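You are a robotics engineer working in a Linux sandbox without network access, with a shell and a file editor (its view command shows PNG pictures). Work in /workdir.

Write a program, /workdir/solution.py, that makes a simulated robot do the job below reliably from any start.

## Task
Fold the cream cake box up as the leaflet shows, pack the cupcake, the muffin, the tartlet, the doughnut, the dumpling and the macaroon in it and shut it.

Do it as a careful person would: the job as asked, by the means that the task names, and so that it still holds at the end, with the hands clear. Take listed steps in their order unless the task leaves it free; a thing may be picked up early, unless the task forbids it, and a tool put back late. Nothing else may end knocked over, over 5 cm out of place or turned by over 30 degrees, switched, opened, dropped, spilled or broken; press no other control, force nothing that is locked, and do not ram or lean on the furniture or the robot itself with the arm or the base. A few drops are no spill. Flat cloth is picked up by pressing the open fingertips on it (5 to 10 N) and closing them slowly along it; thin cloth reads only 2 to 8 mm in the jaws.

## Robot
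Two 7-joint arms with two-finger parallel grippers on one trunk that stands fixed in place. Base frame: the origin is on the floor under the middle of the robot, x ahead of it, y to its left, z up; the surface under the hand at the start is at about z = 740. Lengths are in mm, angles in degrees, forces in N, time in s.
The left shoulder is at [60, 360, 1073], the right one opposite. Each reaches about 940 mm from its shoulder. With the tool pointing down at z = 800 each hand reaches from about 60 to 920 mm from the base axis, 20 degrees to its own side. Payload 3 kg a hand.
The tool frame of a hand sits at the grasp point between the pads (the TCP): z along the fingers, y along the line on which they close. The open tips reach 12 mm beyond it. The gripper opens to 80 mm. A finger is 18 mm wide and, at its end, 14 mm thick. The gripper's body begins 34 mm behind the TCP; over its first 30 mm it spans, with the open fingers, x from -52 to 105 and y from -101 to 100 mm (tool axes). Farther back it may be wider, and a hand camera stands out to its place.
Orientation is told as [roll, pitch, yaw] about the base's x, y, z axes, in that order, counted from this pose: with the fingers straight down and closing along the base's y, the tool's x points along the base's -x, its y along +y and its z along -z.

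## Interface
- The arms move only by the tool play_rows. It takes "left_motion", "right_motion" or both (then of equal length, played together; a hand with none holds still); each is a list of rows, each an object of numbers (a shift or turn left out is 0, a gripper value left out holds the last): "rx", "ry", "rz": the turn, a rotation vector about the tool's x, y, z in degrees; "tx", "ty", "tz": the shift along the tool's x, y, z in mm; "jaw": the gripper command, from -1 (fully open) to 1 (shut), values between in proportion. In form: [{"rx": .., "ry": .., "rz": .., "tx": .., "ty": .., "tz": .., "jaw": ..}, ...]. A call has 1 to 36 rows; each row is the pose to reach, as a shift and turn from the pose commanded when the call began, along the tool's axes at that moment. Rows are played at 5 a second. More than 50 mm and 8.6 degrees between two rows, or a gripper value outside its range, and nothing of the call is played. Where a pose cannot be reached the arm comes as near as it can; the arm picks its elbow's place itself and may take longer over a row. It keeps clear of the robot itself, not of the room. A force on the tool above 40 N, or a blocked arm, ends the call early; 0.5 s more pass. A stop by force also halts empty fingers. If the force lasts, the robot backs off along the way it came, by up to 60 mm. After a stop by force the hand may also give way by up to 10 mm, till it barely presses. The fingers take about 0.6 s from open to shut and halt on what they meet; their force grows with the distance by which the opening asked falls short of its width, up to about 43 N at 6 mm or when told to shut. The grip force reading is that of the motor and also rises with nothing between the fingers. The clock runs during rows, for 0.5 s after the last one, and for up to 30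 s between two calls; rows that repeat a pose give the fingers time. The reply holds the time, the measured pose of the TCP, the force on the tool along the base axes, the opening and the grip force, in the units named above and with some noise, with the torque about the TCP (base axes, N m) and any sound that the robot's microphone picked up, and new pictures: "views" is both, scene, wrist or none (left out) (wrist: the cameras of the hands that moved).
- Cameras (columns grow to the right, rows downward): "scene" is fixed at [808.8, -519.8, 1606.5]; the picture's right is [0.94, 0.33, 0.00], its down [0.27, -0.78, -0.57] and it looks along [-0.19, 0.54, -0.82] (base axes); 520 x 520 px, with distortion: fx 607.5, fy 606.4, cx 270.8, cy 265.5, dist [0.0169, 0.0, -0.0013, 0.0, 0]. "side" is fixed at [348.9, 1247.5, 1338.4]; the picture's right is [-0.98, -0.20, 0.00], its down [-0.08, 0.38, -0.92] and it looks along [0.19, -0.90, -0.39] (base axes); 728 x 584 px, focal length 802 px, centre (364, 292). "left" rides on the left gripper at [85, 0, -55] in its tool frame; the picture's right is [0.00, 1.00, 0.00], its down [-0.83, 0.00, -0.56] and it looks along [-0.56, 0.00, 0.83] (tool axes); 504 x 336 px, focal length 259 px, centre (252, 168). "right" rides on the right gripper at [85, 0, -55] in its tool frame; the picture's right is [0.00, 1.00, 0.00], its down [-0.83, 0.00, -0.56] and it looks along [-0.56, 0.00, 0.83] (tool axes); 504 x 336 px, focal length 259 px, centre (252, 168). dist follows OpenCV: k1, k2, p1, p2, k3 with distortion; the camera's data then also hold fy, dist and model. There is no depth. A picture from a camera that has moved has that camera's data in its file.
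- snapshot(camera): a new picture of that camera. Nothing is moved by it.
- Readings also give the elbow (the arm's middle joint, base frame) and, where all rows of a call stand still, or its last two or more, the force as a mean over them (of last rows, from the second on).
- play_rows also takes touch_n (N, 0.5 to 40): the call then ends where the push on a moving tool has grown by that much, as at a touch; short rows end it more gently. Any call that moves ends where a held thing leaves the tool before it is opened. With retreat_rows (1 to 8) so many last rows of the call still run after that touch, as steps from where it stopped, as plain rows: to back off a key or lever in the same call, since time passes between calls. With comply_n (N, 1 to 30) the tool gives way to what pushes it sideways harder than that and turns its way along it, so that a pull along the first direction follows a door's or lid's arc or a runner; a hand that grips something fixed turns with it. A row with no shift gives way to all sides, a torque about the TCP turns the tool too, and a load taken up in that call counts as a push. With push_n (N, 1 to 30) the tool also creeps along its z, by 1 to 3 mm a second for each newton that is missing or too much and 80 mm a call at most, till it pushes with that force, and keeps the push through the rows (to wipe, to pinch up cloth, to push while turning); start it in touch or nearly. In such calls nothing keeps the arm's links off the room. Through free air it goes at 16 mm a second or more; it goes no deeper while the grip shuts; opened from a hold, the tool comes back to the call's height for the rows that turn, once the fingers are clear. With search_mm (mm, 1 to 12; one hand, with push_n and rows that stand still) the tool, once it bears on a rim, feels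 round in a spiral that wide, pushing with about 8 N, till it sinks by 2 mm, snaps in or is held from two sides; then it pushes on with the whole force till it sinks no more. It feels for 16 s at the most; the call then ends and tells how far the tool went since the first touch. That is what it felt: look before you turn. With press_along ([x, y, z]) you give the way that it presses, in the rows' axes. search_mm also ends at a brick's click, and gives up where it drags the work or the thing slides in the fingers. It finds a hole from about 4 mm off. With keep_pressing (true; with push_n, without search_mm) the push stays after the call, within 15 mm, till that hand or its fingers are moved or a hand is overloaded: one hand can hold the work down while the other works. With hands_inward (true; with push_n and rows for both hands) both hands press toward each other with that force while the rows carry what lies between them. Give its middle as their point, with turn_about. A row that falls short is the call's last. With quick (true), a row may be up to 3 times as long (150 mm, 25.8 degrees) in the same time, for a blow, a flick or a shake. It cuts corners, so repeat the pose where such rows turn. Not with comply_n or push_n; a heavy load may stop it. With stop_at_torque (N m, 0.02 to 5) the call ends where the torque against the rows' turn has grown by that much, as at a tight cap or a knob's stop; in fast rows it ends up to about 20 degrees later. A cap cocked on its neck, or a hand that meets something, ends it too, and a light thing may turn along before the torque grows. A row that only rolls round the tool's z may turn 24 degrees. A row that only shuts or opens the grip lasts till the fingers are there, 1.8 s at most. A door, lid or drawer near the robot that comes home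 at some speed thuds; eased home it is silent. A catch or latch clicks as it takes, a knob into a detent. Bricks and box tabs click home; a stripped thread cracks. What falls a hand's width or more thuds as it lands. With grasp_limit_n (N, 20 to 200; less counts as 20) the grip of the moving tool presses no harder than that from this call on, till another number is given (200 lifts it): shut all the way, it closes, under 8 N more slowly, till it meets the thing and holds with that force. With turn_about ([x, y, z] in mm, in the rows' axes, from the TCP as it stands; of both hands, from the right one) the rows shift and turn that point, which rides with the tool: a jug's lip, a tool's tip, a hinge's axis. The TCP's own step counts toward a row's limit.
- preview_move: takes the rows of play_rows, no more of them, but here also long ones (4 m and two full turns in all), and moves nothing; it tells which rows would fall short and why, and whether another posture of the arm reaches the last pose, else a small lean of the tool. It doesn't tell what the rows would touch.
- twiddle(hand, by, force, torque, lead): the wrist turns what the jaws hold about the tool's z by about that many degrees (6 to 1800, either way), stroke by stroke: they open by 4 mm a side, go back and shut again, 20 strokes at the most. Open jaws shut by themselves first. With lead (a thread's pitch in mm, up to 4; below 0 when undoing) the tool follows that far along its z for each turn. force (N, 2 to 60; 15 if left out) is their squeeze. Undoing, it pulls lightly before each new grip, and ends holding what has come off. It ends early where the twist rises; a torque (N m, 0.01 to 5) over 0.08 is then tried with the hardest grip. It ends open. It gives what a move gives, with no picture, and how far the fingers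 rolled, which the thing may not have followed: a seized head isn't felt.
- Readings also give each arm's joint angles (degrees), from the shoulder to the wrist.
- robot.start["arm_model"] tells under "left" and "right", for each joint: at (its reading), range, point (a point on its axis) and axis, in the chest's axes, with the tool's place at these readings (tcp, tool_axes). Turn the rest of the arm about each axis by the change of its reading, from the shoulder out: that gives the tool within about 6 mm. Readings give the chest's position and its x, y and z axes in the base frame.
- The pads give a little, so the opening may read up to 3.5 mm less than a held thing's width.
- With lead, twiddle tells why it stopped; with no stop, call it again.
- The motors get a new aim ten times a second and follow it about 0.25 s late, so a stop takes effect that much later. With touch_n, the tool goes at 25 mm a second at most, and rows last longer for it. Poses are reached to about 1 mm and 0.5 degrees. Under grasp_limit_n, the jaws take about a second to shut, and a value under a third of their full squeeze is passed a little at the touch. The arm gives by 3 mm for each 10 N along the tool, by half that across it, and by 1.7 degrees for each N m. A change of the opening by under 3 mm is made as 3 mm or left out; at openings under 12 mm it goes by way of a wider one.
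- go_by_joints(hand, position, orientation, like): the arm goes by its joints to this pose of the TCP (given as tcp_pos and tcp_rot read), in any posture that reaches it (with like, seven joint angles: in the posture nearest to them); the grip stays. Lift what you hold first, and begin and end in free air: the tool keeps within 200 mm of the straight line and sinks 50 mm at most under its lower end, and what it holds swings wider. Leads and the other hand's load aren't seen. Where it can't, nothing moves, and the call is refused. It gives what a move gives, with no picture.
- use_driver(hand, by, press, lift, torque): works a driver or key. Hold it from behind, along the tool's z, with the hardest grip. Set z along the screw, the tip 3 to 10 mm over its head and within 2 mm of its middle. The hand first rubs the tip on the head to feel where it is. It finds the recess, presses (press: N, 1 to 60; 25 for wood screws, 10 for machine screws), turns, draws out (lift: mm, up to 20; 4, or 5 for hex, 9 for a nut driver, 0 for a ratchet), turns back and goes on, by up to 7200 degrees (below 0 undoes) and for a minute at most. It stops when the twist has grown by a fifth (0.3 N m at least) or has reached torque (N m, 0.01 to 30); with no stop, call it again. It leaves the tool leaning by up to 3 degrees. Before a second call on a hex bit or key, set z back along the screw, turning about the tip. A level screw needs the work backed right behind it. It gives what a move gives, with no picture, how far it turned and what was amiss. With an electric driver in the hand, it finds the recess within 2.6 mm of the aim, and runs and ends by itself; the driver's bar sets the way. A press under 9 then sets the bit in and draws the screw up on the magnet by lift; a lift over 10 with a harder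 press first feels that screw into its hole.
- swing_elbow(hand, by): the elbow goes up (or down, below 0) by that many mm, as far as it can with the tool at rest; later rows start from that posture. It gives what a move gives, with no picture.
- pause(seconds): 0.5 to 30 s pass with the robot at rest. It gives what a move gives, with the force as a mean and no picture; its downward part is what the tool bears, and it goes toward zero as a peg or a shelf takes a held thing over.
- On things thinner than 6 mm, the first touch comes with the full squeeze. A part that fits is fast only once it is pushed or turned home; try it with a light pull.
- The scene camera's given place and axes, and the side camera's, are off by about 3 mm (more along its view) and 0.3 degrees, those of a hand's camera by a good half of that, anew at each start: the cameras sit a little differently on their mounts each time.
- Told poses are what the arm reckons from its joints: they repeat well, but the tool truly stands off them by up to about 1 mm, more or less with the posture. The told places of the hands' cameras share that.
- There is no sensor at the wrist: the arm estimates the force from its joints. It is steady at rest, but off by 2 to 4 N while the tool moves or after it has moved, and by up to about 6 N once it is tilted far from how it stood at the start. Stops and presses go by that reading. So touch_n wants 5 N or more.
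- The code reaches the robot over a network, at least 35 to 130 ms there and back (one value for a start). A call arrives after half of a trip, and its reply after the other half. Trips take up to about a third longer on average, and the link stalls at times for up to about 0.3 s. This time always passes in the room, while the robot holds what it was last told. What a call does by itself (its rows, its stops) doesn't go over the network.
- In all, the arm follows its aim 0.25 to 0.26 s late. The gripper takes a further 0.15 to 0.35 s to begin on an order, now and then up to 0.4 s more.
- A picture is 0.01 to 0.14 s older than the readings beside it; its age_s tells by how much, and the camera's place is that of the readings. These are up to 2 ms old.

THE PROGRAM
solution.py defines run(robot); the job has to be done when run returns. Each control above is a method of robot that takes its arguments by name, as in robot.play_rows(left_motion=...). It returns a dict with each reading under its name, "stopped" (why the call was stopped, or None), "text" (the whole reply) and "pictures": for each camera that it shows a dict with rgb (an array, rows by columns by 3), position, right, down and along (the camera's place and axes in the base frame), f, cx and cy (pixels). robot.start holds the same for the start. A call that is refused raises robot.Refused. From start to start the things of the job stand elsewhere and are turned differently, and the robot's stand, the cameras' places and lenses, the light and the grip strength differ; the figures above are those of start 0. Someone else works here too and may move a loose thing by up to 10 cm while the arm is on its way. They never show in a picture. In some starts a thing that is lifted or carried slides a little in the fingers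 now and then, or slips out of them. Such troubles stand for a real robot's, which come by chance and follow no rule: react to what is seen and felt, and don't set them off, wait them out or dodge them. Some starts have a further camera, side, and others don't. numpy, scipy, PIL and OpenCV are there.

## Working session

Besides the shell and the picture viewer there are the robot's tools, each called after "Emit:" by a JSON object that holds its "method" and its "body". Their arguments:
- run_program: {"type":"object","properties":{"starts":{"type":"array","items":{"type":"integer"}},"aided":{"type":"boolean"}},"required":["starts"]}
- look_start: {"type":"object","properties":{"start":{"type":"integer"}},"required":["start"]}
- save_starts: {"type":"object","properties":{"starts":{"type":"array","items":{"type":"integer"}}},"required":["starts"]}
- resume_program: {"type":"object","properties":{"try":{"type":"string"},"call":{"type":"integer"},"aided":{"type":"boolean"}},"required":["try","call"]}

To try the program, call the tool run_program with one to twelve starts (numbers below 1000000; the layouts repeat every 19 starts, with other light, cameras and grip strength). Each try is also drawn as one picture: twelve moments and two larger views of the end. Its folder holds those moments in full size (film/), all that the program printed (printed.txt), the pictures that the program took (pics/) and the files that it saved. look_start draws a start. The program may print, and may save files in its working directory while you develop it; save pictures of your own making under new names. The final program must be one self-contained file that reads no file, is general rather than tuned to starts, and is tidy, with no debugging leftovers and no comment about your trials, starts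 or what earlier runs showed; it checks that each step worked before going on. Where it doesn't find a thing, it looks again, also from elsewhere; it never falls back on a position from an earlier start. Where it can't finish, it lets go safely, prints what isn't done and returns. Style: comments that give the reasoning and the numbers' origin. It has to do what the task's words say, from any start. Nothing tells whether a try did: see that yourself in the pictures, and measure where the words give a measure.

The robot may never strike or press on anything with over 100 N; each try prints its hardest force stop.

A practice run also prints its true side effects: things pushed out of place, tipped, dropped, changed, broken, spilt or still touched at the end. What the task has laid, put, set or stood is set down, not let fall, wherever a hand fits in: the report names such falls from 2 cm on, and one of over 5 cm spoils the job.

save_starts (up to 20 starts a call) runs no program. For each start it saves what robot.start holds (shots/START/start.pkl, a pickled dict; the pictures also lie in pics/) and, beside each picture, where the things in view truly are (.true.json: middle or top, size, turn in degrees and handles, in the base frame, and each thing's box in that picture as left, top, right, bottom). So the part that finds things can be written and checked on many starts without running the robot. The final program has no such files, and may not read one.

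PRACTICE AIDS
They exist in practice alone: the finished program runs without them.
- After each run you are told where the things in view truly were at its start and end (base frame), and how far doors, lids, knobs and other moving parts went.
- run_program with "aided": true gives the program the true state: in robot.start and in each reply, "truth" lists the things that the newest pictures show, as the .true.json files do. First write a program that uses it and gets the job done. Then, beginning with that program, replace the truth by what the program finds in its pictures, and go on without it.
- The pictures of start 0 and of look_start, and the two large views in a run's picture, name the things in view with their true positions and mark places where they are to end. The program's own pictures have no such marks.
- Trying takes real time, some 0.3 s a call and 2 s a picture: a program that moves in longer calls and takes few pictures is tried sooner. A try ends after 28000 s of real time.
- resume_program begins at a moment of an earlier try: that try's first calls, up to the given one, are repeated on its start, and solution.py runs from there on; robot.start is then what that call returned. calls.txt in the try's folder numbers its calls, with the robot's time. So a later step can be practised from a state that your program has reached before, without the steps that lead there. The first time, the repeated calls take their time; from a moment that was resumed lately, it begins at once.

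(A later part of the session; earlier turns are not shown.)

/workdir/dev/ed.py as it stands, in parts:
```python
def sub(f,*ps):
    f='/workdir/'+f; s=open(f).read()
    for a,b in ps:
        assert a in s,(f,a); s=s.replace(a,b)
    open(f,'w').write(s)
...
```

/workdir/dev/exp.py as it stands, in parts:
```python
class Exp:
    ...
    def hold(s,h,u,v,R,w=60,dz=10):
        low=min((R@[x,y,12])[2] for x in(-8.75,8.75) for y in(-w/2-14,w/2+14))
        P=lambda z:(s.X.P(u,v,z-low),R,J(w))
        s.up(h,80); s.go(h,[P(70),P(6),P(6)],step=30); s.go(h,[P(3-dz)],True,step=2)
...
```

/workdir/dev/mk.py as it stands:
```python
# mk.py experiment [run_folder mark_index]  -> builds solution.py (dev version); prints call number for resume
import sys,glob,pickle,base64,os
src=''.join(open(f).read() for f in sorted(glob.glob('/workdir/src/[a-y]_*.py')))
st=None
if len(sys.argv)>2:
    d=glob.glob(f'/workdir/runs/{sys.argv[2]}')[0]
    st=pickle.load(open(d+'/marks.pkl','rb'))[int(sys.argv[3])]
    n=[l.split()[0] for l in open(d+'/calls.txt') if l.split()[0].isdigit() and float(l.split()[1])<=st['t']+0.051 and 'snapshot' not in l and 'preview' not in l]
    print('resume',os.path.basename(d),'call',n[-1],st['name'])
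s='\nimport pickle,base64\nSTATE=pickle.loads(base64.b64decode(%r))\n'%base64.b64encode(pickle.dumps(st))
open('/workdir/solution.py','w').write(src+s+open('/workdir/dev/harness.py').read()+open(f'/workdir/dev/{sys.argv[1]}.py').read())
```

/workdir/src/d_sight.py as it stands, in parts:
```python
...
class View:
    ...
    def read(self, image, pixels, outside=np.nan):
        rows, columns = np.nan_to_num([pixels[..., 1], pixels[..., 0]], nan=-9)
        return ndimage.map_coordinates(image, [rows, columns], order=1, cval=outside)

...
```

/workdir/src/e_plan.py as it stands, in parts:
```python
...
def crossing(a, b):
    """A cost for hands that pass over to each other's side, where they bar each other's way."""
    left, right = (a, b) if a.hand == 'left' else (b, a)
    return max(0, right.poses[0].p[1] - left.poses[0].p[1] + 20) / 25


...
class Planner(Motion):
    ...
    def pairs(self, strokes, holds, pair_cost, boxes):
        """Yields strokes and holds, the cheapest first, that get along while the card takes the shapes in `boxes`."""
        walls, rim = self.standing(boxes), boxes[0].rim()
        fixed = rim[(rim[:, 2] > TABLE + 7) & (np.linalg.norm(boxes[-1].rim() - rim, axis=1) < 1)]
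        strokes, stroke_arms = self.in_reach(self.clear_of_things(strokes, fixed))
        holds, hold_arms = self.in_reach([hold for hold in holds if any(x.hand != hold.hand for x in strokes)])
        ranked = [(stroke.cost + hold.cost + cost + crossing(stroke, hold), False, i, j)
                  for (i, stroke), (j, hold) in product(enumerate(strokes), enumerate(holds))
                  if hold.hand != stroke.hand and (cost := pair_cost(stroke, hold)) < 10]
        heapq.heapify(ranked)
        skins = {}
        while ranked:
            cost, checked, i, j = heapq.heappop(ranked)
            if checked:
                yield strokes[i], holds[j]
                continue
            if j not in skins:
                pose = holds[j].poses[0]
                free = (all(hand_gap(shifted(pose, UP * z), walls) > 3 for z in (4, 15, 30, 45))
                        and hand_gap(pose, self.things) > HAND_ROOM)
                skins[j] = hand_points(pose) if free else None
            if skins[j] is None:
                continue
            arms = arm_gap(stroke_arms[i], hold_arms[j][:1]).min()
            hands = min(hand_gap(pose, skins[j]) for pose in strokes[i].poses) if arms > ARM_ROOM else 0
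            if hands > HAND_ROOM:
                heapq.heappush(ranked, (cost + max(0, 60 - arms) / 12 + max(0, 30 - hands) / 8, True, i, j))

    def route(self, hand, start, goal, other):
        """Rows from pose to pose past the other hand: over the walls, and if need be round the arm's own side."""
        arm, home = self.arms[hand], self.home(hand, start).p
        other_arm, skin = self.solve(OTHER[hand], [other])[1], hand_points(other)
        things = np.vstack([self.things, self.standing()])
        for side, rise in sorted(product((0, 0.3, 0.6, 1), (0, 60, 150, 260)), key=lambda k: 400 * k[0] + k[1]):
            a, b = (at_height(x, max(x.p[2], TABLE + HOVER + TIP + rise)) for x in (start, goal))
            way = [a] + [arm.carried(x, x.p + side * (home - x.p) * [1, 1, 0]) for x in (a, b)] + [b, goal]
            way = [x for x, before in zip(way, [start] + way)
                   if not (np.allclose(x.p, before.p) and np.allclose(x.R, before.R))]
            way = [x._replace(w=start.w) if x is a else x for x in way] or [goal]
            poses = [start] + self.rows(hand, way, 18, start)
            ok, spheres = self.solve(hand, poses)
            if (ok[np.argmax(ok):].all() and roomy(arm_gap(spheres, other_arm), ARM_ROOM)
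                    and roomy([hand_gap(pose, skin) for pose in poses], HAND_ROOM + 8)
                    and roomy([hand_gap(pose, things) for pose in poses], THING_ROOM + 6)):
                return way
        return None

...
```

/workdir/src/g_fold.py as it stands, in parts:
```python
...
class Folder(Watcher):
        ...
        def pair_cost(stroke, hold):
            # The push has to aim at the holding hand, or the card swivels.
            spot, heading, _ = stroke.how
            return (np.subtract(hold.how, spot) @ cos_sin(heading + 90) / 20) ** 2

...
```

```bash
cd /workdir && cat src/g_fold.py
```

```text
# ---------------------------------------------------------------------------- folding
PRESS = 20             # N with which one hand pins the card while the other folds
JAW_STEP = 3.2         # the jaws make no smaller moves
SPAN = 76              # opening at which one pad works an edge while the other finger rests behind the crease
FRONT = ('front wall', 'wall top', 'inner wall')
LOCKED = (90, 80, 100)
ROLL_OPENING = 28
# These three creases' angles on the way. The inner wall has to curl first: coming in low, it drags the ears along.
ROLL = [(15, 14, 6), (18, 24, 11), (20, 38, 13), (24, 52, 13), (28, 66, 12), (40, 64, 10), (52, 62, 9), (64, 60, 8),
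        (74, 60, 8), (82, 62, 8), (86, 72, 9), (88, 82, 10)]


def overbend(rest):
    """Creases keep 63 % of the bend beyond their first 7 degrees, if it is held for some seconds."""
    return rest / 0.63 + 7.4


def fork(box, name, spot, heading, flip, bite, sink):
    """An open hand with one pad at a spot on a panel's free edge, `bite` mm of it below that edge.

    The other fingertip stays at its place behind the crease, `sink` mm deep, and keeps the card down
    there. With no sink it rides in the air instead.
    """
    reach = SPAN + FINGER / 2
    edge = box.place(name, [spot], 0)[0]
    line = edge - box.place(PANELS[name].parent, [spot - reach * np.array(cos_sin(heading))], CARD - (sink or 0))[0]
    roll = np.degrees(np.arcsin(unit(line)[2]) - np.arcsin(bite / np.linalg.norm(line)))
    c, s = cos_sin(-3 if sink is None else min(roll, 14))
    out = unit(line * [1, 1, 0])
    across, down = c * out + s * UP, s * out - c * UP
    opening = SPAN if sink is None else SPAN - JAW_STEP * round((reach - line @ across) / JAW_STEP)
    R = np.column_stack([np.cross(flip * across, down), flip * across, down])
    return Pose(edge + (bite - TIP) * down - opening / 2 * across, R, opening)


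def tongs(box, name, along, back, flip, bite, squeeze):
    """An open hand astride a crease: one fingertip presses the card down `back` mm behind it, and
    the other pad reaches `bite` mm past the panel's free edge."""
    panel, reach = PANELS[name], SPAN + FINGER / 2
    spot = (panel.hinge + panel.length * panel.out + along * np.cross(UP, panel.out))[:2]
    edge = box.place(name, [spot], 0)[0]
    anchor = box.place(panel.parent, [spot - (panel.length + back) * panel.out[:2]], CARD - 5)[0]
    out, ray = box.axes @ panel.out, box.frame(name)[0] @ panel.out
    down, bite = -UP, min(bite, edge[2] - TABLE - 3) if ray @ out > 0 else bite
    for _ in range(4):
        lip = edge + bite * (down if down @ out > -ray @ out else -ray)
        across = unit(lip - anchor)
        down = across[2] * out - (across @ out) * UP
    opening = SPAN - JAW_STEP * round((reach - (lip - anchor) @ across + squeeze) / JAW_STEP)
    R = np.column_stack([np.cross(flip * across, down), flip * across, down])
    return Pose(lip - TIP * down - (opening + squeeze) / 2 * across, R, opening)


def behind(box, name, along, R, bite, clear=0.0):
    """Shut fingertips behind a rising panel: `bite` mm below its edge at first, on its outer face beyond upright."""
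    panel, out = PANELS[name], box.axes @ PANELS[name].out
    ray, across = box.frame(name)[0] @ panel.out, np.cross(UP, out)
    c, s = ray @ out, ray[2]
    face = s * out - c * UP
    edge = box.crease(name)[0] + along * across + panel.length * ray + CARD / 2 * face
    corners = np.array(list(product((-HALF_FINGER, HALF_FINGER), (-FINGER, FINGER), (TIP,)))) @ R.T
    if c >= 0:
        # While the panel is low it takes some squeeze for friction to lift it.
        lead = ((corners - bite * R[:, 2]) @ out).min() + np.interp(c, (0.35, 0.85), (0, 3))
        return Pose(edge + (clear - lead) * out - (min(bite, edge[2] - TABLE - 3) + corners[:, 2].min()) * UP, R, 0)
    lead = corners[np.argmin(corners @ face)]
    return Pose(edge - bite * ray + clear * face - lead + (lead @ across) * across, R, 0)


def behind_ear(box, name, R, angle, clear=0.0):
    """Shut fingertips against an ear's outer face, 38 mm from its crease. They rise as they go, as the ear does."""
    middle, out, inward = box.crease(name)
    c, s = cos_sin(angle)
    inward = unit(inward * [1, 1, 0])
    ray, face = c * out + s * inward, s * out - c * inward
    u, v, _ = box.local(middle)
    corners = np.array(list(product((-HALF_FINGER, HALF_FINGER), (-FINGER, FINGER), (0,)))) @ R.T
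    root = box.point(np.sign(u) * 101, v, np.interp(angle, (25, 100, 145), (7, 26, 17)))
    point = root + 38 * ray + ((corners @ face).max() + CARD / 2 + clear) * face
    return Pose(point - TIP * R[:, 2] - corners[:, 2].min() * UP, R, 0)


def roller(box, R, angles, clear=0.0):
    """Parted fingers, one behind the other, with the first one's back against the inner wall's edge."""
    box, ahead = box.bent(dict(zip(FRONT, angles))), box.heading(90)
    if sum(angles) < 90:
        spot = box.place('inner wall', [(0, -167)], 0)[0] + 7 * R[:, 2]
    else:
        spot = box.place('inner wall', [(0, -159)], 0)[0]
    return Pose(spot - TIP * R[:, 2] - (ROLL_OPENING / 2 + FINGER + clear) * ahead, R, ROLL_OPENING)


def hovering(pose):
    return at_height(pose, max(pose.p[2] + 15, TABLE + HOVER + TIP))


class Folder(Watcher):
    """The strokes that fold the card. In each, one hand pins the card down and the other works."""

    def placings(self, gain):
        """Yields distinct placings, the roomiest first, to which the box can be slid and that are better by `gain`."""
        rim = self.box.local(self.box.rim(25))
        leaflet, pastries = KDTree(self.leaflet[:, :2]), KDTree(self.loose + [(0, 0)])
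        inward = np.array([unit([-y, x]) for x, y in np.roll(self.table, -1, 0) - self.table])
        now = np.r_[self.box.origin[:2], self.box.yaw]

        def gaps(placing):
            points = placed(rim, *placing)[:, :2]
            return np.array([leaflet.query(points)[0].min(), pastries.query(points)[0].min() - CUP,
                             (points @ inward.T - (self.table * inward).sum(1)).min()])

        def cost(placing):
            # A palm overhangs the edge that it works by 70 mm, a pair of fingers by 60. The right arm
            # has farthest to go: it reaches 790 mm with the tool upright.
            cramped = np.maximum([100, 65, 15] - gaps(placing), 0) / [25, 15, 15]
            far = max(0, np.linalg.norm(placing[:2] - self.arms['right'].shoulder[:2]) - 690) / 50
            return cramped @ cramped + far ** 2 + (wrap(placing[2]) / 15) ** 2 + np.linalg.norm(placing - now) / 150

        steps = np.arange(-160, 161, 20)
        placings = now + grid(steps, steps, np.arange(-48, 49, 8))
        costs = np.array([cost(placing) for placing in placings])
        least = np.minimum([12, 12, -20], gaps(now) - [2, 2, 15])
        given = [now]
        for goal in placings[np.argsort(costs)[:(costs < cost(now) - gain).sum()]]:
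            distinct = np.linalg.norm((given - goal) * [1, 1, 3], axis=1).min() > 35
            if distinct and all((gaps(placing) >= least).all() for placing in np.linspace(now, goal, 16)):
                given.append(goal)
                yield goal

    def slide(self, placing):
        """Rubber grips the card better than the table does, so two fingertips on the floor take the box along."""
        now = np.r_[self.box.origin[:2], self.box.yaw]
        boxes = [Box(*x) for x in np.linspace(now, placing, int(np.linalg.norm((placing - now) * [1, 1, 2]) / 5) + 2)]
        options = []
        for hand, yaw, pitch in product(HANDS, range(0, 360, 45), (0, 15)):
            way = [tip_at(box.point(0, 15, CARD), upright(box.yaw + yaw, pitch), 70) for box in boxes]
            if hand_gap(way[0], self.standing()) > 2:
                options.append(Option(hand, [way[0], way[-1]], pitch / 20, way))
        options = self.in_reach(self.clear_of_things(options, self.leaflet))[0]
        if not options:
            raise Setback('no hand can slide the box')
        hand, _, _, way = min(options, key=lambda option: option.cost)
        sink = self.arms[hand].give(way[0].p, -10 * UP)
        self.travel(OTHER[hand], self.home(OTHER[hand], self.aim[OTHER[hand]]))
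        self.travel(hand, hovering(way[0]))
        self.confirm(hand)
        self.move(hand, [shifted(pose, sink) for pose in way] + [shifted(way[-1], z * UP) for z in (-3, 0, 5, 15)])

    def holds(self, moving):
        """Ways to pin the card with shut fingertips: on the floor, or where that is too near, on a flat wall beside it."""
        rows = (-60, -30, 0, 30, 60)
        spots = list(product((-80, -45, 0, 45, 80), rows))
        for side, s in (('left side', -1), ('right side', 1)):
            if side not in moving and not self.box.angles[side]:
                spots += [(120 * s, v) for v in rows]
        for name, v in (('front wall', -105), ('back wall', 105)):
            if max(moving.values()) >= 90 and name not in moving and not self.box.angles[name]:
                spots += [(u, v) for u in (-70, 0, 70)]
        options = []
        for spot, yaw, pitch in product(spots, range(0, 360, 30), (-17, 0, 20, 35)):
            pose = tip_at(self.box.point(*spot, CARD), upright(self.box.yaw + yaw, pitch), 0)
            options += [Option(hand, [pose, hovering(pose)], abs(pitch) / 40, spot) for hand in HANDS]
        return options

    def press(self, hold):
        hand, pose = hold.hand, hold.poses[0]
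        sink = self.arms[hand].give(pose.p, -PRESS * UP)
        self.holder = hold
        self.move(hand, [shifted(pose, UP * z) for z in (6, 3)] + [shifted(pose, sink * k) for k in np.linspace(0, 1, 7)])
        if self.force(hand)[2] < PRESS / 2:
            raise Setback('the card is not pinned')

    def part_way(self, moving, k):
        return {name: self.box.angles[name] + k * (angle - self.box.angles[name]) for name, angle in moving.items()}

    def set_up(self, strokes, moving, pair_cost, holds=None):
        """Pins the card with one hand and brings the other one over the start of the best stroke."""
        def moved(options, box):
            R = box.axes @ self.box.axes.T
            return [x._replace(poses=[Pose(box.point(*self.box.local(p)), R @ tool, w) for p, tool, w in x.poses]) for x in options]

        boxes = [self.box.bent(self.part_way(moving, k)) for k in (0, 0.5, 0.75, 1)]
        holds = holds or self.holds(moving)
        for stroke, hold in islice(self.pairs(strokes, holds, pair_cost, boxes), 12):
            legs = self.legs({hold.hand: shifted(hold.poses[0], UP * 12), stroke.hand: stroke.poses[0]})
            # The arms lean toward each other as they work, and the card may shift.
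            nearer = 25 * unit(hold.poses[0].p - stroke.poses[-1].p)
            work = [(hold.hand, hold.poses[:1]), (stroke.hand, [shifted(pose, nearer) for pose in stroke.poses + stroke.poses[:1]])]
            if legs and self.rehearse(legs + work):
                self.follow(legs)
                self.press(hold)
                self.confirm(stroke.hand)
                self.guesses = [self.part_way(moving, k) for k in np.linspace(0.08, 1, 12)]
                return stroke
        for placing in islice(self.placings(-25), 20):
            there = [Box(*placing, box.angles) for box in boxes]
            if len(list(islice(self.pairs(moved(strokes, there[0]), moved(holds, there[0]), pair_cost, there), 6))) == 6:
                self.slide(placing)
                break
        raise Setback('the hands found no room at the ' + next(iter(moving)))

    def lean_in(self, hand, out, wanted):
        """Both arms are springy, so they lean toward each other until the force is there."""
        for _ in range(3):
            missing = wanted - self.force(hand) @ out
            if missing < 1.5:
                break
            pushes = {hand: -missing * out, OTHER[hand]: missing * out}
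            self.play({h: [shifted(self.aim[h], self.arms[h].give(self.aim[h].p, f) + 0.1 * f)]
                       for h, f in pushes.items()}, 2.5)

    def lift_edge(self, hand, first, stages, out, force, grounded):
        """Presses a pad against an edge and takes it up by friction, for as long as the edge stays on."""
        holder, pinned = OTHER[hand], self.aim[OTHER[hand]]
        beside = shifted(first, 5 * out)
        self.move(hand, [shifted(beside, z * UP) for z in (30, 12, 5, 3, 1.5, 0) + (-1,) * grounded])
        # Where the table has stopped the hand, that height is the true one.
        level = UP * (self.pose(hand).p[2] - beside.p[2] - 0.5) * grounded
        bias = self.force(hand) @ out
        self.move(hand, [shifted(first, level - 2.5 * out)], 2)
        for way in stages:
            self.lean_in(hand, out, force + bias)
            offset = self.aim[hand].p - first.p
            self.move(hand, [shifted(pose, offset) for pose in way])
            first = way[-1]
            if self.force(hand) @ out - bias < force / 3 - 3:
                break
        self.wait(3)
        self.play({holder: [pinned], hand: [shifted(first, 12 * out)]}, 4)

    def edge_height(self, name, spot):
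        return self.box.place(name, [spot], 0)[0, 2] - TABLE

    def pry(self, name, spots, moving, force):
        """Gets the edge of a panel up, which bends the creases in `moving` to those angles."""
        def pose_at(how, k):
            box = self.box.bent({n: np.interp(k, (0, 1 if angle else 0.4), (self.box.angles[n], angle))
                                 for n, angle in moving.items()})
            return fork(box, name, *how, bite, min(10 * k, 2.5) if name == next(iter(moving)) else None)

        def pair_cost(stroke, hold):
            # The push has to aim at the holding hand, or the card swivels.
            spot, heading, _ = stroke.how
            return (np.subtract(hold.how, spot) @ cos_sin(heading + 90) / 20) ** 2

        height = self.edge_height(name, spots[0][0])
        bite = min(height - 2, 12) if height > 4 else 0
        strokes = []
        for hand, (spot, heading), flip in product(HANDS, spots, (1, -1)):
            how = spot, heading, flip
            start = shifted(pose_at(how, 0), 5 * self.box.heading(heading))
            strokes.append(Option(hand, [hovering(start), start, pose_at(how, 1)], 0, how))
        hand, _, _, how = self.set_up(strokes, moving, pair_cost)
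        out = self.box.heading(how[1])
        stages = [[pose_at(how, k) for k in stage]
                  for stage in (np.linspace(0.04, 0.2, 5), np.linspace(0.25, 0.4, 4), np.linspace(0.44, 1, 14))]
        self.lift_edge(hand, pose_at(how, 0), stages, out, force, bite == 0)
        # The panel springs back after the finger, which has to be past its whole arc before it rises.
        self.move(hand, [shifted(self.aim[hand], max(0, (pose_at(how, 0.3).p - self.aim[hand].p) @ out + 8) * out)], 12)

    def push_over(self, name, peak):
        """Bends a side that stands off the table to that angle and holds it there while the crease sets."""
        def pose_at(how, angle, clear=0.0):
            return behind(self.box.bent({name: angle}), name, *how, 8, clear)

        start, sign, strokes = self.box.angles[name], PANELS[name].out[0], []
        for hand, along, yaw, pitch in product(HANDS, (-52, -18, 18, 52), range(0, 360, 90), (-12, 0, 15)):
            how = along, upright(self.box.yaw + yaw, pitch)
            first = pose_at(how, start, 9)
            strokes.append(Option(hand, [hovering(first), first, pose_at(how, peak)], abs(pitch) / 8, how))
        hand, _, _, how = self.set_up(strokes, {name: peak}, lambda a, b: ((sign * a.how[0] - b.how[1]) / 40) ** 2)
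        self.move(hand, self.rows(hand, [pose_at(how, start, 9)], 20)
                  + [pose_at(how, start, 4)] + [pose_at(how, a) for a in np.linspace(start, peak, 15)])
        self.wait(5)
        self.move(hand, [pose_at(how, a) for a in np.linspace(peak, 95, 4)[1:]] + [pose_at(how, 70, 6)], 20)

    def fold_side(self, name):
        s = PANELS[name].out[0]
        if self.box.angles[name] < 18:
            # The pad holds a flat edge with 11 to 17 N: with less it slips, with more it rides over.
            self.pry(name, [((142 * s, v), 90 - 90 * s) for v in range(-60, 61, 15)], {name: 55}, 14.5)
        else:
            self.push_over(name, 135)       # there the ears meet the flat walls

    def fold_ear(self, name, rest):
        peak = overbend(rest)
        inward = unit(self.box.crease(name)[2] * [1, 1, 0])
        strokes = []
        for hand, yaw, lean, sway in product(HANDS, range(0, 360, 30), (6, 14), (0, 14)):
            # The tips lead: a push higher up would tip the side inward and dig the ear's end into the card.
            R = turn(np.cross(inward, UP), lean) @ upright(self.box.yaw + yaw)
            R = turn(self.box.heading(0 if hand == 'right' else 180), sway) @ R
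            start, *way = (behind_ear(self.box, name, R, *at) for at in ((0, 14), (70, 0), (peak, 0)))
            strokes.append(Option(hand, [hovering(start), start] + way, (14 - lean + sway) / 8 + 3 * abs(R[:, 1] @ inward), R))
        hand, _, _, R = self.set_up(strokes, {name: peak}, lambda a, b: np.linalg.norm(a.poses[1].p - b.poses[0].p) / 300)
        self.move(hand, [behind_ear(self.box, name, R, 0, 14)], 20)
        self.move(hand, [behind_ear(self.box, name, R, angle) for angle in np.linspace(0, peak, 14)], 14)
        self.wait(4)
        self.move(hand, [behind_ear(self.box, name, R, angle, 2) for angle in np.linspace(peak, rest - 15, 5)[1:]], 20)

    def roll_front(self):
        """Curls the inner wall over the ears while the front wall rises, then pinches the two together."""
        now = [self.box.angles[name] for name in FRONT]
        strokes = []
        for hand, yaw in product(HANDS, (0, 180)):
            R = upright(self.box.yaw + yaw)
            start, last = roller(self.box, R, now, 8), at_height(roller(self.box, R, ROLL[-1]), TABLE + 25)
            strokes.append(Option(hand, [hovering(start), start, roller(self.box, R, ROLL[6]), last], 0, R))
        hand, _, _, R = self.set_up(strokes, dict(zip(FRONT, LOCKED)), lambda a, b: abs(b.how[0]) / 30 + b.how[1] / 100)
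        self.guesses += [dict(zip(FRONT, angles)) for angles in ROLL]

        def astride_wall(z, opening):
            return Pose(self.box.point(0, -78.3 + max(opening, 9.5) / 2, z + TIP), R, opening)

        self.move(hand, [roller(self.box, R, now, 8)], 20)
        self.move(hand, [roller(self.box, R, angles) for angles in [now] + ROLL if sum(angles) >= sum(now)], 14)
        self.move(hand, [astride_wall(z, ROLL_OPENING) for z in (40, 10)], 3)
        # The tabs ride on the floor. A moderate pinch brings them over their slots, a pull down takes them in.
        self.move(hand, [astride_wall(10, opening) for opening in (20, 13, 6.6) for _ in range(5)], 3)
        self.move(hand, [astride_wall(2, 6.6)] * 3, 2)
        self.move(hand, [astride_wall(6, 12)] * 4 + [astride_wall(10, 24)] * 4, 3)
        self.move(hand, [astride_wall(58, 24)] * 2 + [astride_wall(58, 0)] * 4, 15)
        self.move(hand, [shifted(astride_wall(46, 0), self.arms[hand].give(self.aim[hand].p, -25 * UP))] * 3, 2)
        self.move(hand, [astride_wall(55, 0)], 4)

    def fold_front(self):
        if self.edge_height('inner wall', (0, -167.6)) < 14:
            self.pry('inner wall', [((u, -167.6), -90) for u in (0, -20, 20)], dict(zip(FRONT, (30, 24, 12))), 14.5)
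        else:
            self.roll_front()

    def pinch_over(self, name, along, peak):
        """Overbends a wing between the jaws, so that no sideways push can swivel the box."""
        def pose_at(how, angle):
            box = self.box.bent({name: angle, 'back wall': 0, 'lid': 0})
            return tongs(box, name, along, back, *how, np.interp(angle, (start, start + 15, 110), (0, 7, 4)))

        def ready(how):
            return shifted(pose_at(how, start), 4 * self.box.axes @ PANELS[name].out)._replace(w=80)

        start = self.box.angles[name]
        back = SPAN + 3 - PANELS[name].length * cos_sin(start)[0]
        # A deeper bite needs more force but less roll, of which the wrist has little near the shoulder.
        strokes = [Option(hand, [shifted(ready(how), 60 * UP), ready(how), pose_at(how, 115), pose_at(how, peak)], how[1] / 3, how)
                   for hand in HANDS for how in product((1, -1), (10, 14, 18))]
        hand, _, _, how = self.set_up(strokes, {name: peak, 'back wall': 0}, lambda a, b: abs(b.how[0]) / 40 + abs(b.how[1]) / 60)
        self.move(hand, [ready(how)], 15)
        self.move(hand, [pose_at(how, angle) for angle in np.linspace(start, peak, 34)])
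        self.wait(4)
        self.move(hand, [shifted(self.aim[hand], z * UP) for z in (3, 8, 16, 30, 55)])

    def fold_on_lid(self, name):
        """Wings and flap are too short to be lifted flat. With the lid raised a little, a pad gets under them."""
        s = PANELS[name].out[0]
        flap = [((u, 299), 90) for u in (0, -50, 50)]
        # A wing is taken at its corner and pushed toward the tray, since only there the other hand finds room.
        spots = [((129.8 * s, 244), 90 - 46 * s)] if s else flap
        if s and self.box.angles[name] > 25:
            self.pinch_over(name, -25 * s, 162)
        elif self.edge_height(name, spots[0][0]) < 8:
            self.pry('lid flap', flap, {'back wall': 25, 'lid': 21}, 6)
        else:
            self.pry(name, spots, {name: 75, 'back wall': 0, 'lid': 0}, 14)
```

```bash
cd /workdir && cat dev/ed.py dev/lib.py; cat dev/dry2.py; python3 - <<'E'
exec(open('dev/ed.py').read())
sub('src/e_plan.py',
 ("return max(0, right.poses[0].p[1] - left.poses[0].p[1] + 20) / 25","return (max(0, right.poses[0].p[1] - left.poses[0].p[1] + 20) / 35) ** 2"),
 ("stroke.cost + hold.cost + cost + crossing(stroke, hold), False","stroke.cost + hold.cost + cost, False"),
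 ("(cost := pair_cost(stroke, hold)) < 10]","(cost := pair_cost(stroke, hold) + crossing(stroke, hold)) < 10]"),
 ("            if (ok[np.argmax(ok):].all() and","            if ((~ok[np.argmax(ok):]).sum() < 2 and"))
E
mv dev/dry2.py dev/dry2_old.py; python3 dev/mk.py y1; (timeout 550 python3 dev/dry.py 12 17 > /tmp/d1.txt 2>&1 &) ; timeout 550 python3 dev/dry.py 5 15; sleep 5; cat /tmp/d1.txt
```

```text
def sub(f,*ps):
    f='/workdir/'+f; s=open(f).read()
    for a,b in ps:
        assert a in s,(f,a); s=s.replace(a,b)
    open(f,'w').write(s)
def cut(f,a,b,new):
    f='/workdir/'+f; s=open(f).read(); i=s.index(a); j=s.index(b,i) if b else len(s); open(f,'w').write(s[:i]+new+s[j:])
import glob,pickle,json,time,sys
exec(''.join(open(f).read() for f in sorted(glob.glob('/workdir/src/[a-y]_*.py'))))
np.set_printoptions(suppress=True,linewidth=200,precision=1)
def draw(view,shapes,sc=1.5,pts=()):
    im=cv2.resize(np.ascontiguousarray(np.asarray(view.picture['rgb'])[...,::-1]),None,fx=sc,fy=sc,interpolation=cv2.INTER_CUBIC)
    for sh in shapes:
        px=view.project(np.vstack(sh)); mix,out=view.silhouette(px,[len(p) for p in sh]); P=mix@np.nan_to_num(px); e=view.edges(P,out,3)
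        for q,x in zip(P,e): cv2.circle(im,tuple(int(round(v)) for v in (q+.5)*sc-.5),1,(255,0,0) if abs(x)<1.2 else (0,0,255),-1)
    for p in pts:
        for q in view.project(p):
            if np.isfinite(q).all(): cv2.circle(im,tuple(int(round(v)) for v in (q+.5)*sc-.5),1,(255,0,255),-1)
    return im
def tile(ims,cols,f='/workdir/dev/a.png'):
    H=max(i.shape[0] for i in ims); W=max(i.shape[1] for i in ims)
    ims=[cv2.copyMakeBorder(i,0,H-i.shape[0],0,W-i.shape[1],0) for i in ims]
    while len(ims)%cols: ims.append(ims[0]*0)
    cv2.imwrite(f,np.vstack([np.hstack(ims[i:i+cols]) for i in range(0,len(ims),cols)]))
def shot(n,cams=('scene','left','right')):
    s=pickle.load(open(f'/workdir/shots/{n}/start.pkl','rb')); T={t['name']:t for c in('scene','side','left','right') for t in json.load(open(f'/workdir/shots/{n}/pics/000_{c}.true.json'))['things']}
    return [View(c,s['pictures'][c],np.zeros(6)) for c in cams],T,s
FOOD=('cupcake','muffin','tartlet','doughnut','dumpling','macaroon')
_lf=Dry.look_from
def lf(s,g):
    try: return _lf(s,g)
    except Setback:
        for h in HANDS:
            a=s.aim[h]; o=s.aim[OTHER[h]]; W=[a]+s.rows(h,[at_height(a,max(814,a.p[2])),g[h]],18); ok,sp=s.solve(h,W)
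            print('\n',h,a.p,round(s.arms[h].yaw(a)),''.join('.x'[int(not k)] for k in ok),arm_gap(sp,s.solve(OTHER[h],[o])[1]).round()[:12],[round(hand_gap(p,hand_points(o))) for p in W[:12]],[round(hand_gap(p,np.vstack([s.things,s.standing()]))) for p in W[:12]])
        raise Unfinished('x')
Dry.look_from=lf
===== 5 -> [465. 192.  -0.] -> [445. 212.  -8.]Setback: the hands found no room at the left lid wing
 t 598.0 cpu 35
===== 15 -> [518. 172.  -4.] t 568.3 cpu 30
===== 12 -> [447. 243.   2.] -> [407. 303.  -6.]Setback: the hands found no room at the left lid wing
 t 616.0 cpu 34
```

```bash
cd /workdir && cat /tmp/d1.txt
```

```text
===== 12 -> [447. 243.   2.] -> [407. 303.  -6.]Setback: the hands found no room at the left lid wing
 t 616.0 cpu 34
===== 17 -> [512. 237.  -7.] t 563.3 cpu 37
```

Emit:
{"method": "run_program", "body": {"starts": [4,15,0], "aided": true}}

```text
start 4: the program ran to its end; ended at 65 s after 34 calls; force stops 0; side effects: none; picture: runs/085_start4/film.png
truly, at the start (base frame, mm): cream cake box middle [584.0, 150.0, 741.0], turned 0.0 degrees; cupcake middle [466.0, -120.0, 754.0], turned 124.0 degrees; cream cake box inside top [584.0, 152.0, 743.0], turned 0.0 degrees; muffin middle [565.0, -83.0, 755.0], turned 15.0 degrees; tartlet middle [477.0, -211.0, 752.0], turned -88.0 degrees; doughnut middle [648.0, -83.0, 754.0], turned 21.0 degrees; dumpling middle [593.0, -291.0, 755.0], turned -113.0 degrees; macaroon middle [612.0, -189.0, 755.0], turned -29.0 degrees; cream cake box left side middle [463.0, 151.0, 741.0], turned to 0.0 degrees (shut 90.0, open 0.0); cream cake box back wall middle [584.0, 249.0, 741.0], turned to -0.0 degrees (shut 90.0, open 0.0); cream cake box left back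 ear middle [464.0, 249.0, 741.0], turned to 0.0 degrees (shut 90.0, open 0.0); cream cake box front wall middle [583.0, 52.0, 741.0], turned to -0.0 degrees (shut 90.0, open 0.0); cream cake box left front ear middle [463.0, 51.0, 741.0], turned to -0.0 degrees (shut 90.0, open 0.0); cream cake box wall top middle [583.0, 27.0, 741.0], turned to -0.0 degrees (shut 90.0, open 0.0); cream cake box right side middle [704.0, 150.0, 741.0], turned to 0.0 degrees (shut 90.0, open 0.0); cream cake box inner wall middle [583.0, 3.0, 741.0], turned to 0.0 degrees (shut 90.0, open 0.0)
truly, at the end (base frame, mm): cream cake box middle [586.0, 152.0, 742.0], turned 0.0 degrees; cupcake middle [466.0, -120.0, 754.0], turned 124.0 degrees; cream cake box inside top [586.0, 154.0, 743.0], turned 0.0 degrees; muffin middle [565.0, -83.0, 755.0], turned 15.0 degrees; tartlet middle [477.0, -211.0, 752.0], turned -88.0 degrees; doughnut middle [648.0, -83.0, 754.0], turned 21.0 degrees; dumpling middle [593.0, -291.0, 755.0], turned -113.0 degrees; macaroon middle [612.0, -189.0, 755.0], turned -29.0 degrees; cream cake box right front ear middle [706.0, 51.0, 742.0], turned to 0.0 degrees (shut 90.0, open 0.0); cream cake box right side middle [706.0, 152.0, 742.0], turned to 0.3 degrees (shut 90.0, open 0.0); cream cake box left front ear middle [465.0, 53.0, 742.0], turned to 0.3 degrees (shut 90.0, open 0.0); cream cake box left side middle [465.0, 153.0, 742.0], turned to -0.0 degrees (shut 90.0, open 0.0); cream cake box front wall middle [585.0, 54.0, 742.0], turned to 0.0 degrees (shut 90.0, open 0.0); cream cake box wall top middle [585.0, 29.0, 742.0], turned to -0.0 degrees (shut 90.0, open 0.0); cream cake box inner wall middle [585.0, 5.0, 742.0], turned to -0.0 degrees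 (shut 90.0, open 0.0); cream cake box right back ear middle [707.0, 249.0, 742.0], turned to -0.0 degrees (shut 90.0, open 0.0)
truly, parts that move: cream cake box left side turns from 90 (shut) to 0 (open) degrees: 0 at the start, -0.1 to 0 on the way, -0 at the end; cream cake box back wall turns from 90 (shut) to 0 (open) degrees: -0 at the start, -0 to -0 on the way, -0 at the end; cream cake box left back ear turns from 90 (shut) to 0 (open) degrees: 0 at the start, 0 to 0 on the way, 0 at the end; cream cake box front wall turns from 90 (shut) to 0 (open) degrees: -0 at the start, -0 to -0 on the way, 0 at the end; cream cake box left front ear turns from 90 (shut) to 0 (open) degrees: -0 at the start, -0 to 0.3 on the way, 0.3 at the end; cream cake box wall top turns from 90 (shut) to 0 (open) degrees: -0 at the start, -0 to -0 on the way, -0 at the end; cream cake box right side turns from 90 (shut) to 0 (open) degrees: 0 at the start, 0 to 13.6 on the way, 0.3 at the end; cream cake box inner wall turns from 90 (shut) to 0 (open) degrees: 0 at the start, 0 to 0 on the way, -0 at the end
survey [584.  150.5] -0.4 6  FOOD ERR [('macaroon', 7)]
Looking again: a pose was out of reach
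Looking again: a pose was out of reach
Looking again: a pose was out of reach
UNFINISHED the work cannot be seen

start 15: the program ran to its end; ended at 82 s after 42 calls; force stops 1, the hardest at 52 N; side effects: order box is still touched; picture: runs/085_start15/film.png
truly, at the start (base frame, mm): cream cake box middle [577.0, 132.0, 741.0], turned -4.0 degrees; cupcake middle [392.0, -119.0, 754.0], turned -174.0 degrees; cream cake box inside top [577.0, 134.0, 743.0], turned -4.0 degrees; muffin middle [470.0, -335.0, 755.0], turned 161.0 degrees; tartlet middle [564.0, -170.0, 752.0], turned 108.0 degrees; doughnut middle [685.0, -154.0, 754.0], turned 4.0 degrees; dumpling middle [441.0, -253.0, 755.0], turned -90.0 degrees; macaroon middle [471.0, -87.0, 755.0], turned -44.0 degrees; cream cake box right back ear middle [703.0, 221.0, 741.0], turned to 0.0 degrees (shut 90.0, open 0.0); leaflet middle [855.0, 111.0, 873.0], turned -93.0 degrees; cream cake box right side middle [697.0, 124.0, 741.0], turned to 0.0 degrees (shut 90.0, open 0.0); cream cake box back wall middle [583.0, 230.0, 741.0], turned to -0.0 degrees (shut 90.0, open 0.0); cream cake box right lid wing middle [700.0, 318.0, 741.0], turned to 0.0 degrees (shut 90.0, open 0.0); cream cake box lid middle [590.0, 323.0, 741.0], turned to 0.0 degrees (shut 90.0, open 0.0); cream cake box right front ear middle [690.0, 24.0, 741.0], turned to -0.0 degrees (shut 90.0, open 0.0); cream cake box front wall middle [570.0, 34.0, 741.0], turned to -0.0 degrees (shut 90.0, open 0.0)
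truly, at the end (base frame, mm): cream cake box middle [537.0, 170.0, 742.0], turned -6.0 degrees; cupcake middle [392.0, -119.0, 754.0], turned -174.0 degrees; cream cake box inside top [537.0, 172.0, 743.0], turned -6.0 degrees; muffin middle [470.0, -335.0, 755.0], turned 161.0 degrees; tartlet middle [564.0, -170.0, 752.0], turned 108.0 degrees; doughnut middle [685.0, -154.0, 754.0], turned 4.0 degrees; dumpling middle [441.0, -253.0, 755.0], turned -90.0 degrees; macaroon middle [471.0, -87.0, 755.0], turned -44.0 degrees; cream cake box right front ear middle [648.0, 59.0, 742.0], turned to 0.0 degrees (shut 90.0, open 0.0); cream cake box left front ear middle [408.0, 82.0, 742.0], turned to 0.4 degrees (shut 90.0, open 0.0); cream cake box right side middle [657.0, 159.0, 742.0], turned to 0.0 degrees (shut 90.0, open 0.0); cream cake box left side middle [417.0, 182.0, 742.0], turned to -0.0 degrees (shut 90.0, open 0.0); cream cake box front wall middle [528.0, 72.0, 742.0], turned to 0.0 degrees (shut 90.0, open 0.0); cream cake box wall top middle [525.0, 48.0, 742.0], turned to -0.0 degrees (shut 90.0, open 0.0); cream cake box inner wall middle [523.0, 23.0, 742.0], turned to -0.0 degrees (shut 90.0, open 0.0); cream cake box right back ear middle [666.0, 256.0, 742.0], turned to 0.0 degrees (shut 90.0, open 0.0)
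truly, parts that move: cream cake box right back ear turns from 90 (shut) to 0 (open) degrees: 0 at the start, 0 to 0 on the way, 0 at the end; cream cake box right side turns from 90 (shut) to 0 (open) degrees: 0 at the start, 0 to 13.5 on the way, 0 at the end; cream cake box back wall turns from 90 (shut) to 0 (open) degrees: -0 at the start, -0 to -0 on the way, -0 at the end; cream cake box right lid wing turns from 90 (shut) to 0 (open) degrees: 0 at the start, 0 to 0 on the way, 0 at the end; cream cake box lid turns from 90 (shut) to 0 (open) degrees: 0 at the start, 0 to 0 on the way, 0 at the end; cream cake box right front ear turns from 90 (shut) to 0 (open) degrees: -0 at the start, -0 to -0 on the way, 0 at the end; cream cake box front wall turns from 90 (shut) to 0 (open) degrees: -0 at the start, -0 to -0 on the way, 0 at the end; cream cake box left back ear turns from 90 (shut) to 0 (open) degrees: 0 at the start, 0 to 0 on the way, 0 at the end
survey [576.8 131.1] -3.8 6 
1 slide  t50 v4:  moved [-41.  34.  -1.]
Setback: stopped in row 2 (left hand): the force on the tool passed its limit at 52 N (the readings are from after the stop); the commanded pose is now the measured one
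Looking again: a pose was out of reach
Looking again: a pose was out of reach
Looking again: a pose was out of reach
UNFINISHED the work cannot be seen

start 0: the program ran to its end; ended at 259 s after 150 calls; force stops 2, the hardest at 61 N; side effects: order box is still touched; picture: runs/085_start0/film.png
truly, at the start (base frame, mm): cream cake box middle [572.0, 117.0, 741.0], turned 1.0 degrees; cupcake middle [590.0, -228.0, 754.0], turned -3.0 degrees; cream cake box inside top [572.0, 119.0, 743.0], turned 1.0 degrees; muffin middle [720.0, -254.0, 755.0], turned -153.0 degrees; tartlet middle [611.0, -96.0, 752.0], turned 5.0 degrees; doughnut middle [448.0, -168.0, 754.0], turned 89.0 degrees; dumpling middle [528.0, -154.0, 755.0], turned -11.0 degrees; macaroon middle [733.0, -76.0, 755.0], turned 81.0 degrees; cream cake box left side middle [452.0, 115.0, 741.0], turned to 0.0 degrees (shut 90.0, open 0.0); cream cake box back wall middle [570.0, 215.0, 741.0], turned to -0.0 degrees (shut 90.0, open 0.0); cream cake box left back ear middle [450.0, 212.0, 741.0], turned to 0.0 degrees (shut 90.0, open 0.0); cream cake box front wall middle [574.0, 19.0, 741.0], turned to -0.0 degrees (shut 90.0, open 0.0); cream cake box left front ear middle [454.0, 14.0, 741.0], turned to -0.0 degrees (shut 90.0, open 0.0); cream cake box lid middle [569.0, 308.0, 741.0], turned to 0.0 degrees (shut 90.0, open 0.0); cream cake box left lid wing middle [458.0, 309.0, 741.0], turned to 0.0 degrees (shut 90.0, open 0.0); cream cake box wall top middle [575.0, -6.0, 741.0], turned to -0.0 degrees (shut 90.0, open 0.0)
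truly, at the end (base frame, mm): cream cake box middle [536.0, 152.0, 741.0], turned 0.0 degrees; cupcake middle [590.0, -228.0, 754.0], turned -3.0 degrees; cream cake box inside top [536.0, 154.0, 743.0], turned 0.0 degrees; muffin middle [720.0, -254.0, 755.0], turned -153.0 degrees; tartlet middle [611.0, -96.0, 752.0], turned 5.0 degrees; doughnut middle [448.0, -168.0, 754.0], turned 89.0 degrees; dumpling middle [528.0, -154.0, 755.0], turned -11.0 degrees; macaroon middle [733.0, -76.0, 755.0], turned 81.0 degrees; cream cake box right side middle [657.0, 152.0, 742.0], turned to 0.2 degrees (shut 90.0, open 0.0); cream cake box right front ear middle [656.0, 52.0, 742.0], turned to 0.0 degrees (shut 90.0, open 0.0); cream cake box left side middle [415.0, 152.0, 742.0], turned to 0.0 degrees (shut 90.0, open 0.0); cream cake box front wall middle [536.0, 54.0, 742.0], turned to 0.0 degrees (shut 90.0, open 0.0); cream cake box left front ear middle [415.0, 52.0, 742.0], turned to 0.3 degrees (shut 90.0, open 0.0); cream cake box right back ear middle [657.0, 249.0, 742.0], turned to 0.0 degrees (shut 90.0, open 0.0); cream cake box wall top middle [536.0, 29.0, 742.0], turned to -0.0 degrees (shut 90.0, open 0.0); cream cake box left back ear middle [416.0, 250.0, 742.0], turned to 0.3 degrees (shut 90.0, open 0.0)
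truly, parts that move: cream cake box left side turns from 90 (shut) to 0 (open) degrees: 0 at the start, -0.1 to 0 on the way, 0 at the end; cream cake box back wall turns from 90 (shut) to 0 (open) degrees: -0 at the start, -0 to -0 on the way, -0 at the end; cream cake box left back ear turns from 90 (shut) to 0 (open) degrees: 0 at the start, 0 to 0.3 on the way, 0.3 at the end; cream cake box front wall turns from 90 (shut) to 0 (open) degrees: -0 at the start, -0 to -0 on the way, 0 at the end; cream cake box left front ear turns from 90 (shut) to 0 (open) degrees: -0 at the start, -0 to 0.3 on the way, 0.3 at the end; cream cake box lid turns from 90 (shut) to 0 (open) degrees: 0 at the start, 0 to 0 on the way, 0 at the end; cream cake box left lid wing turns from 90 (shut) to 0 (open) degrees: 0 at the start, 0 to 0 on the way, 0 at the end; cream cake box wall top turns from 90 (shut) to 0 (open) degrees: -0 at the start, -0 to -0 on the way, -0 at the end
survey [571.7 116.5] 1.0 6 
1 slide  t49 v4:  moved [-14.  35.  -1.]
2 fold_side RS t96 v6:  moved [-4.  0.  0.]
Setback: stopped in row 1 (left hand): the force on the tool passed its limit at 52 N (the readings are from after the stop); the commanded pose is now the measured one
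3 fold_side RS t135 v8:  moved [-3.  1. -0.]
4 fold_side RS t182 v10:  moved [-6. -1.  0.]
5 fold_side RS t230 v12:  moved [-8. -1. -0.]
Setback: stopped in row 2 (left hand): the force on the tool passed its limit at 61 N (the readings are from after the stop); the commanded pose is now the measured one
Looking again: a pose was out of reach
Looking again: a pose was out of reach
Looking again: a pose was out of reach
UNFINISHED the work cannot be seen
```

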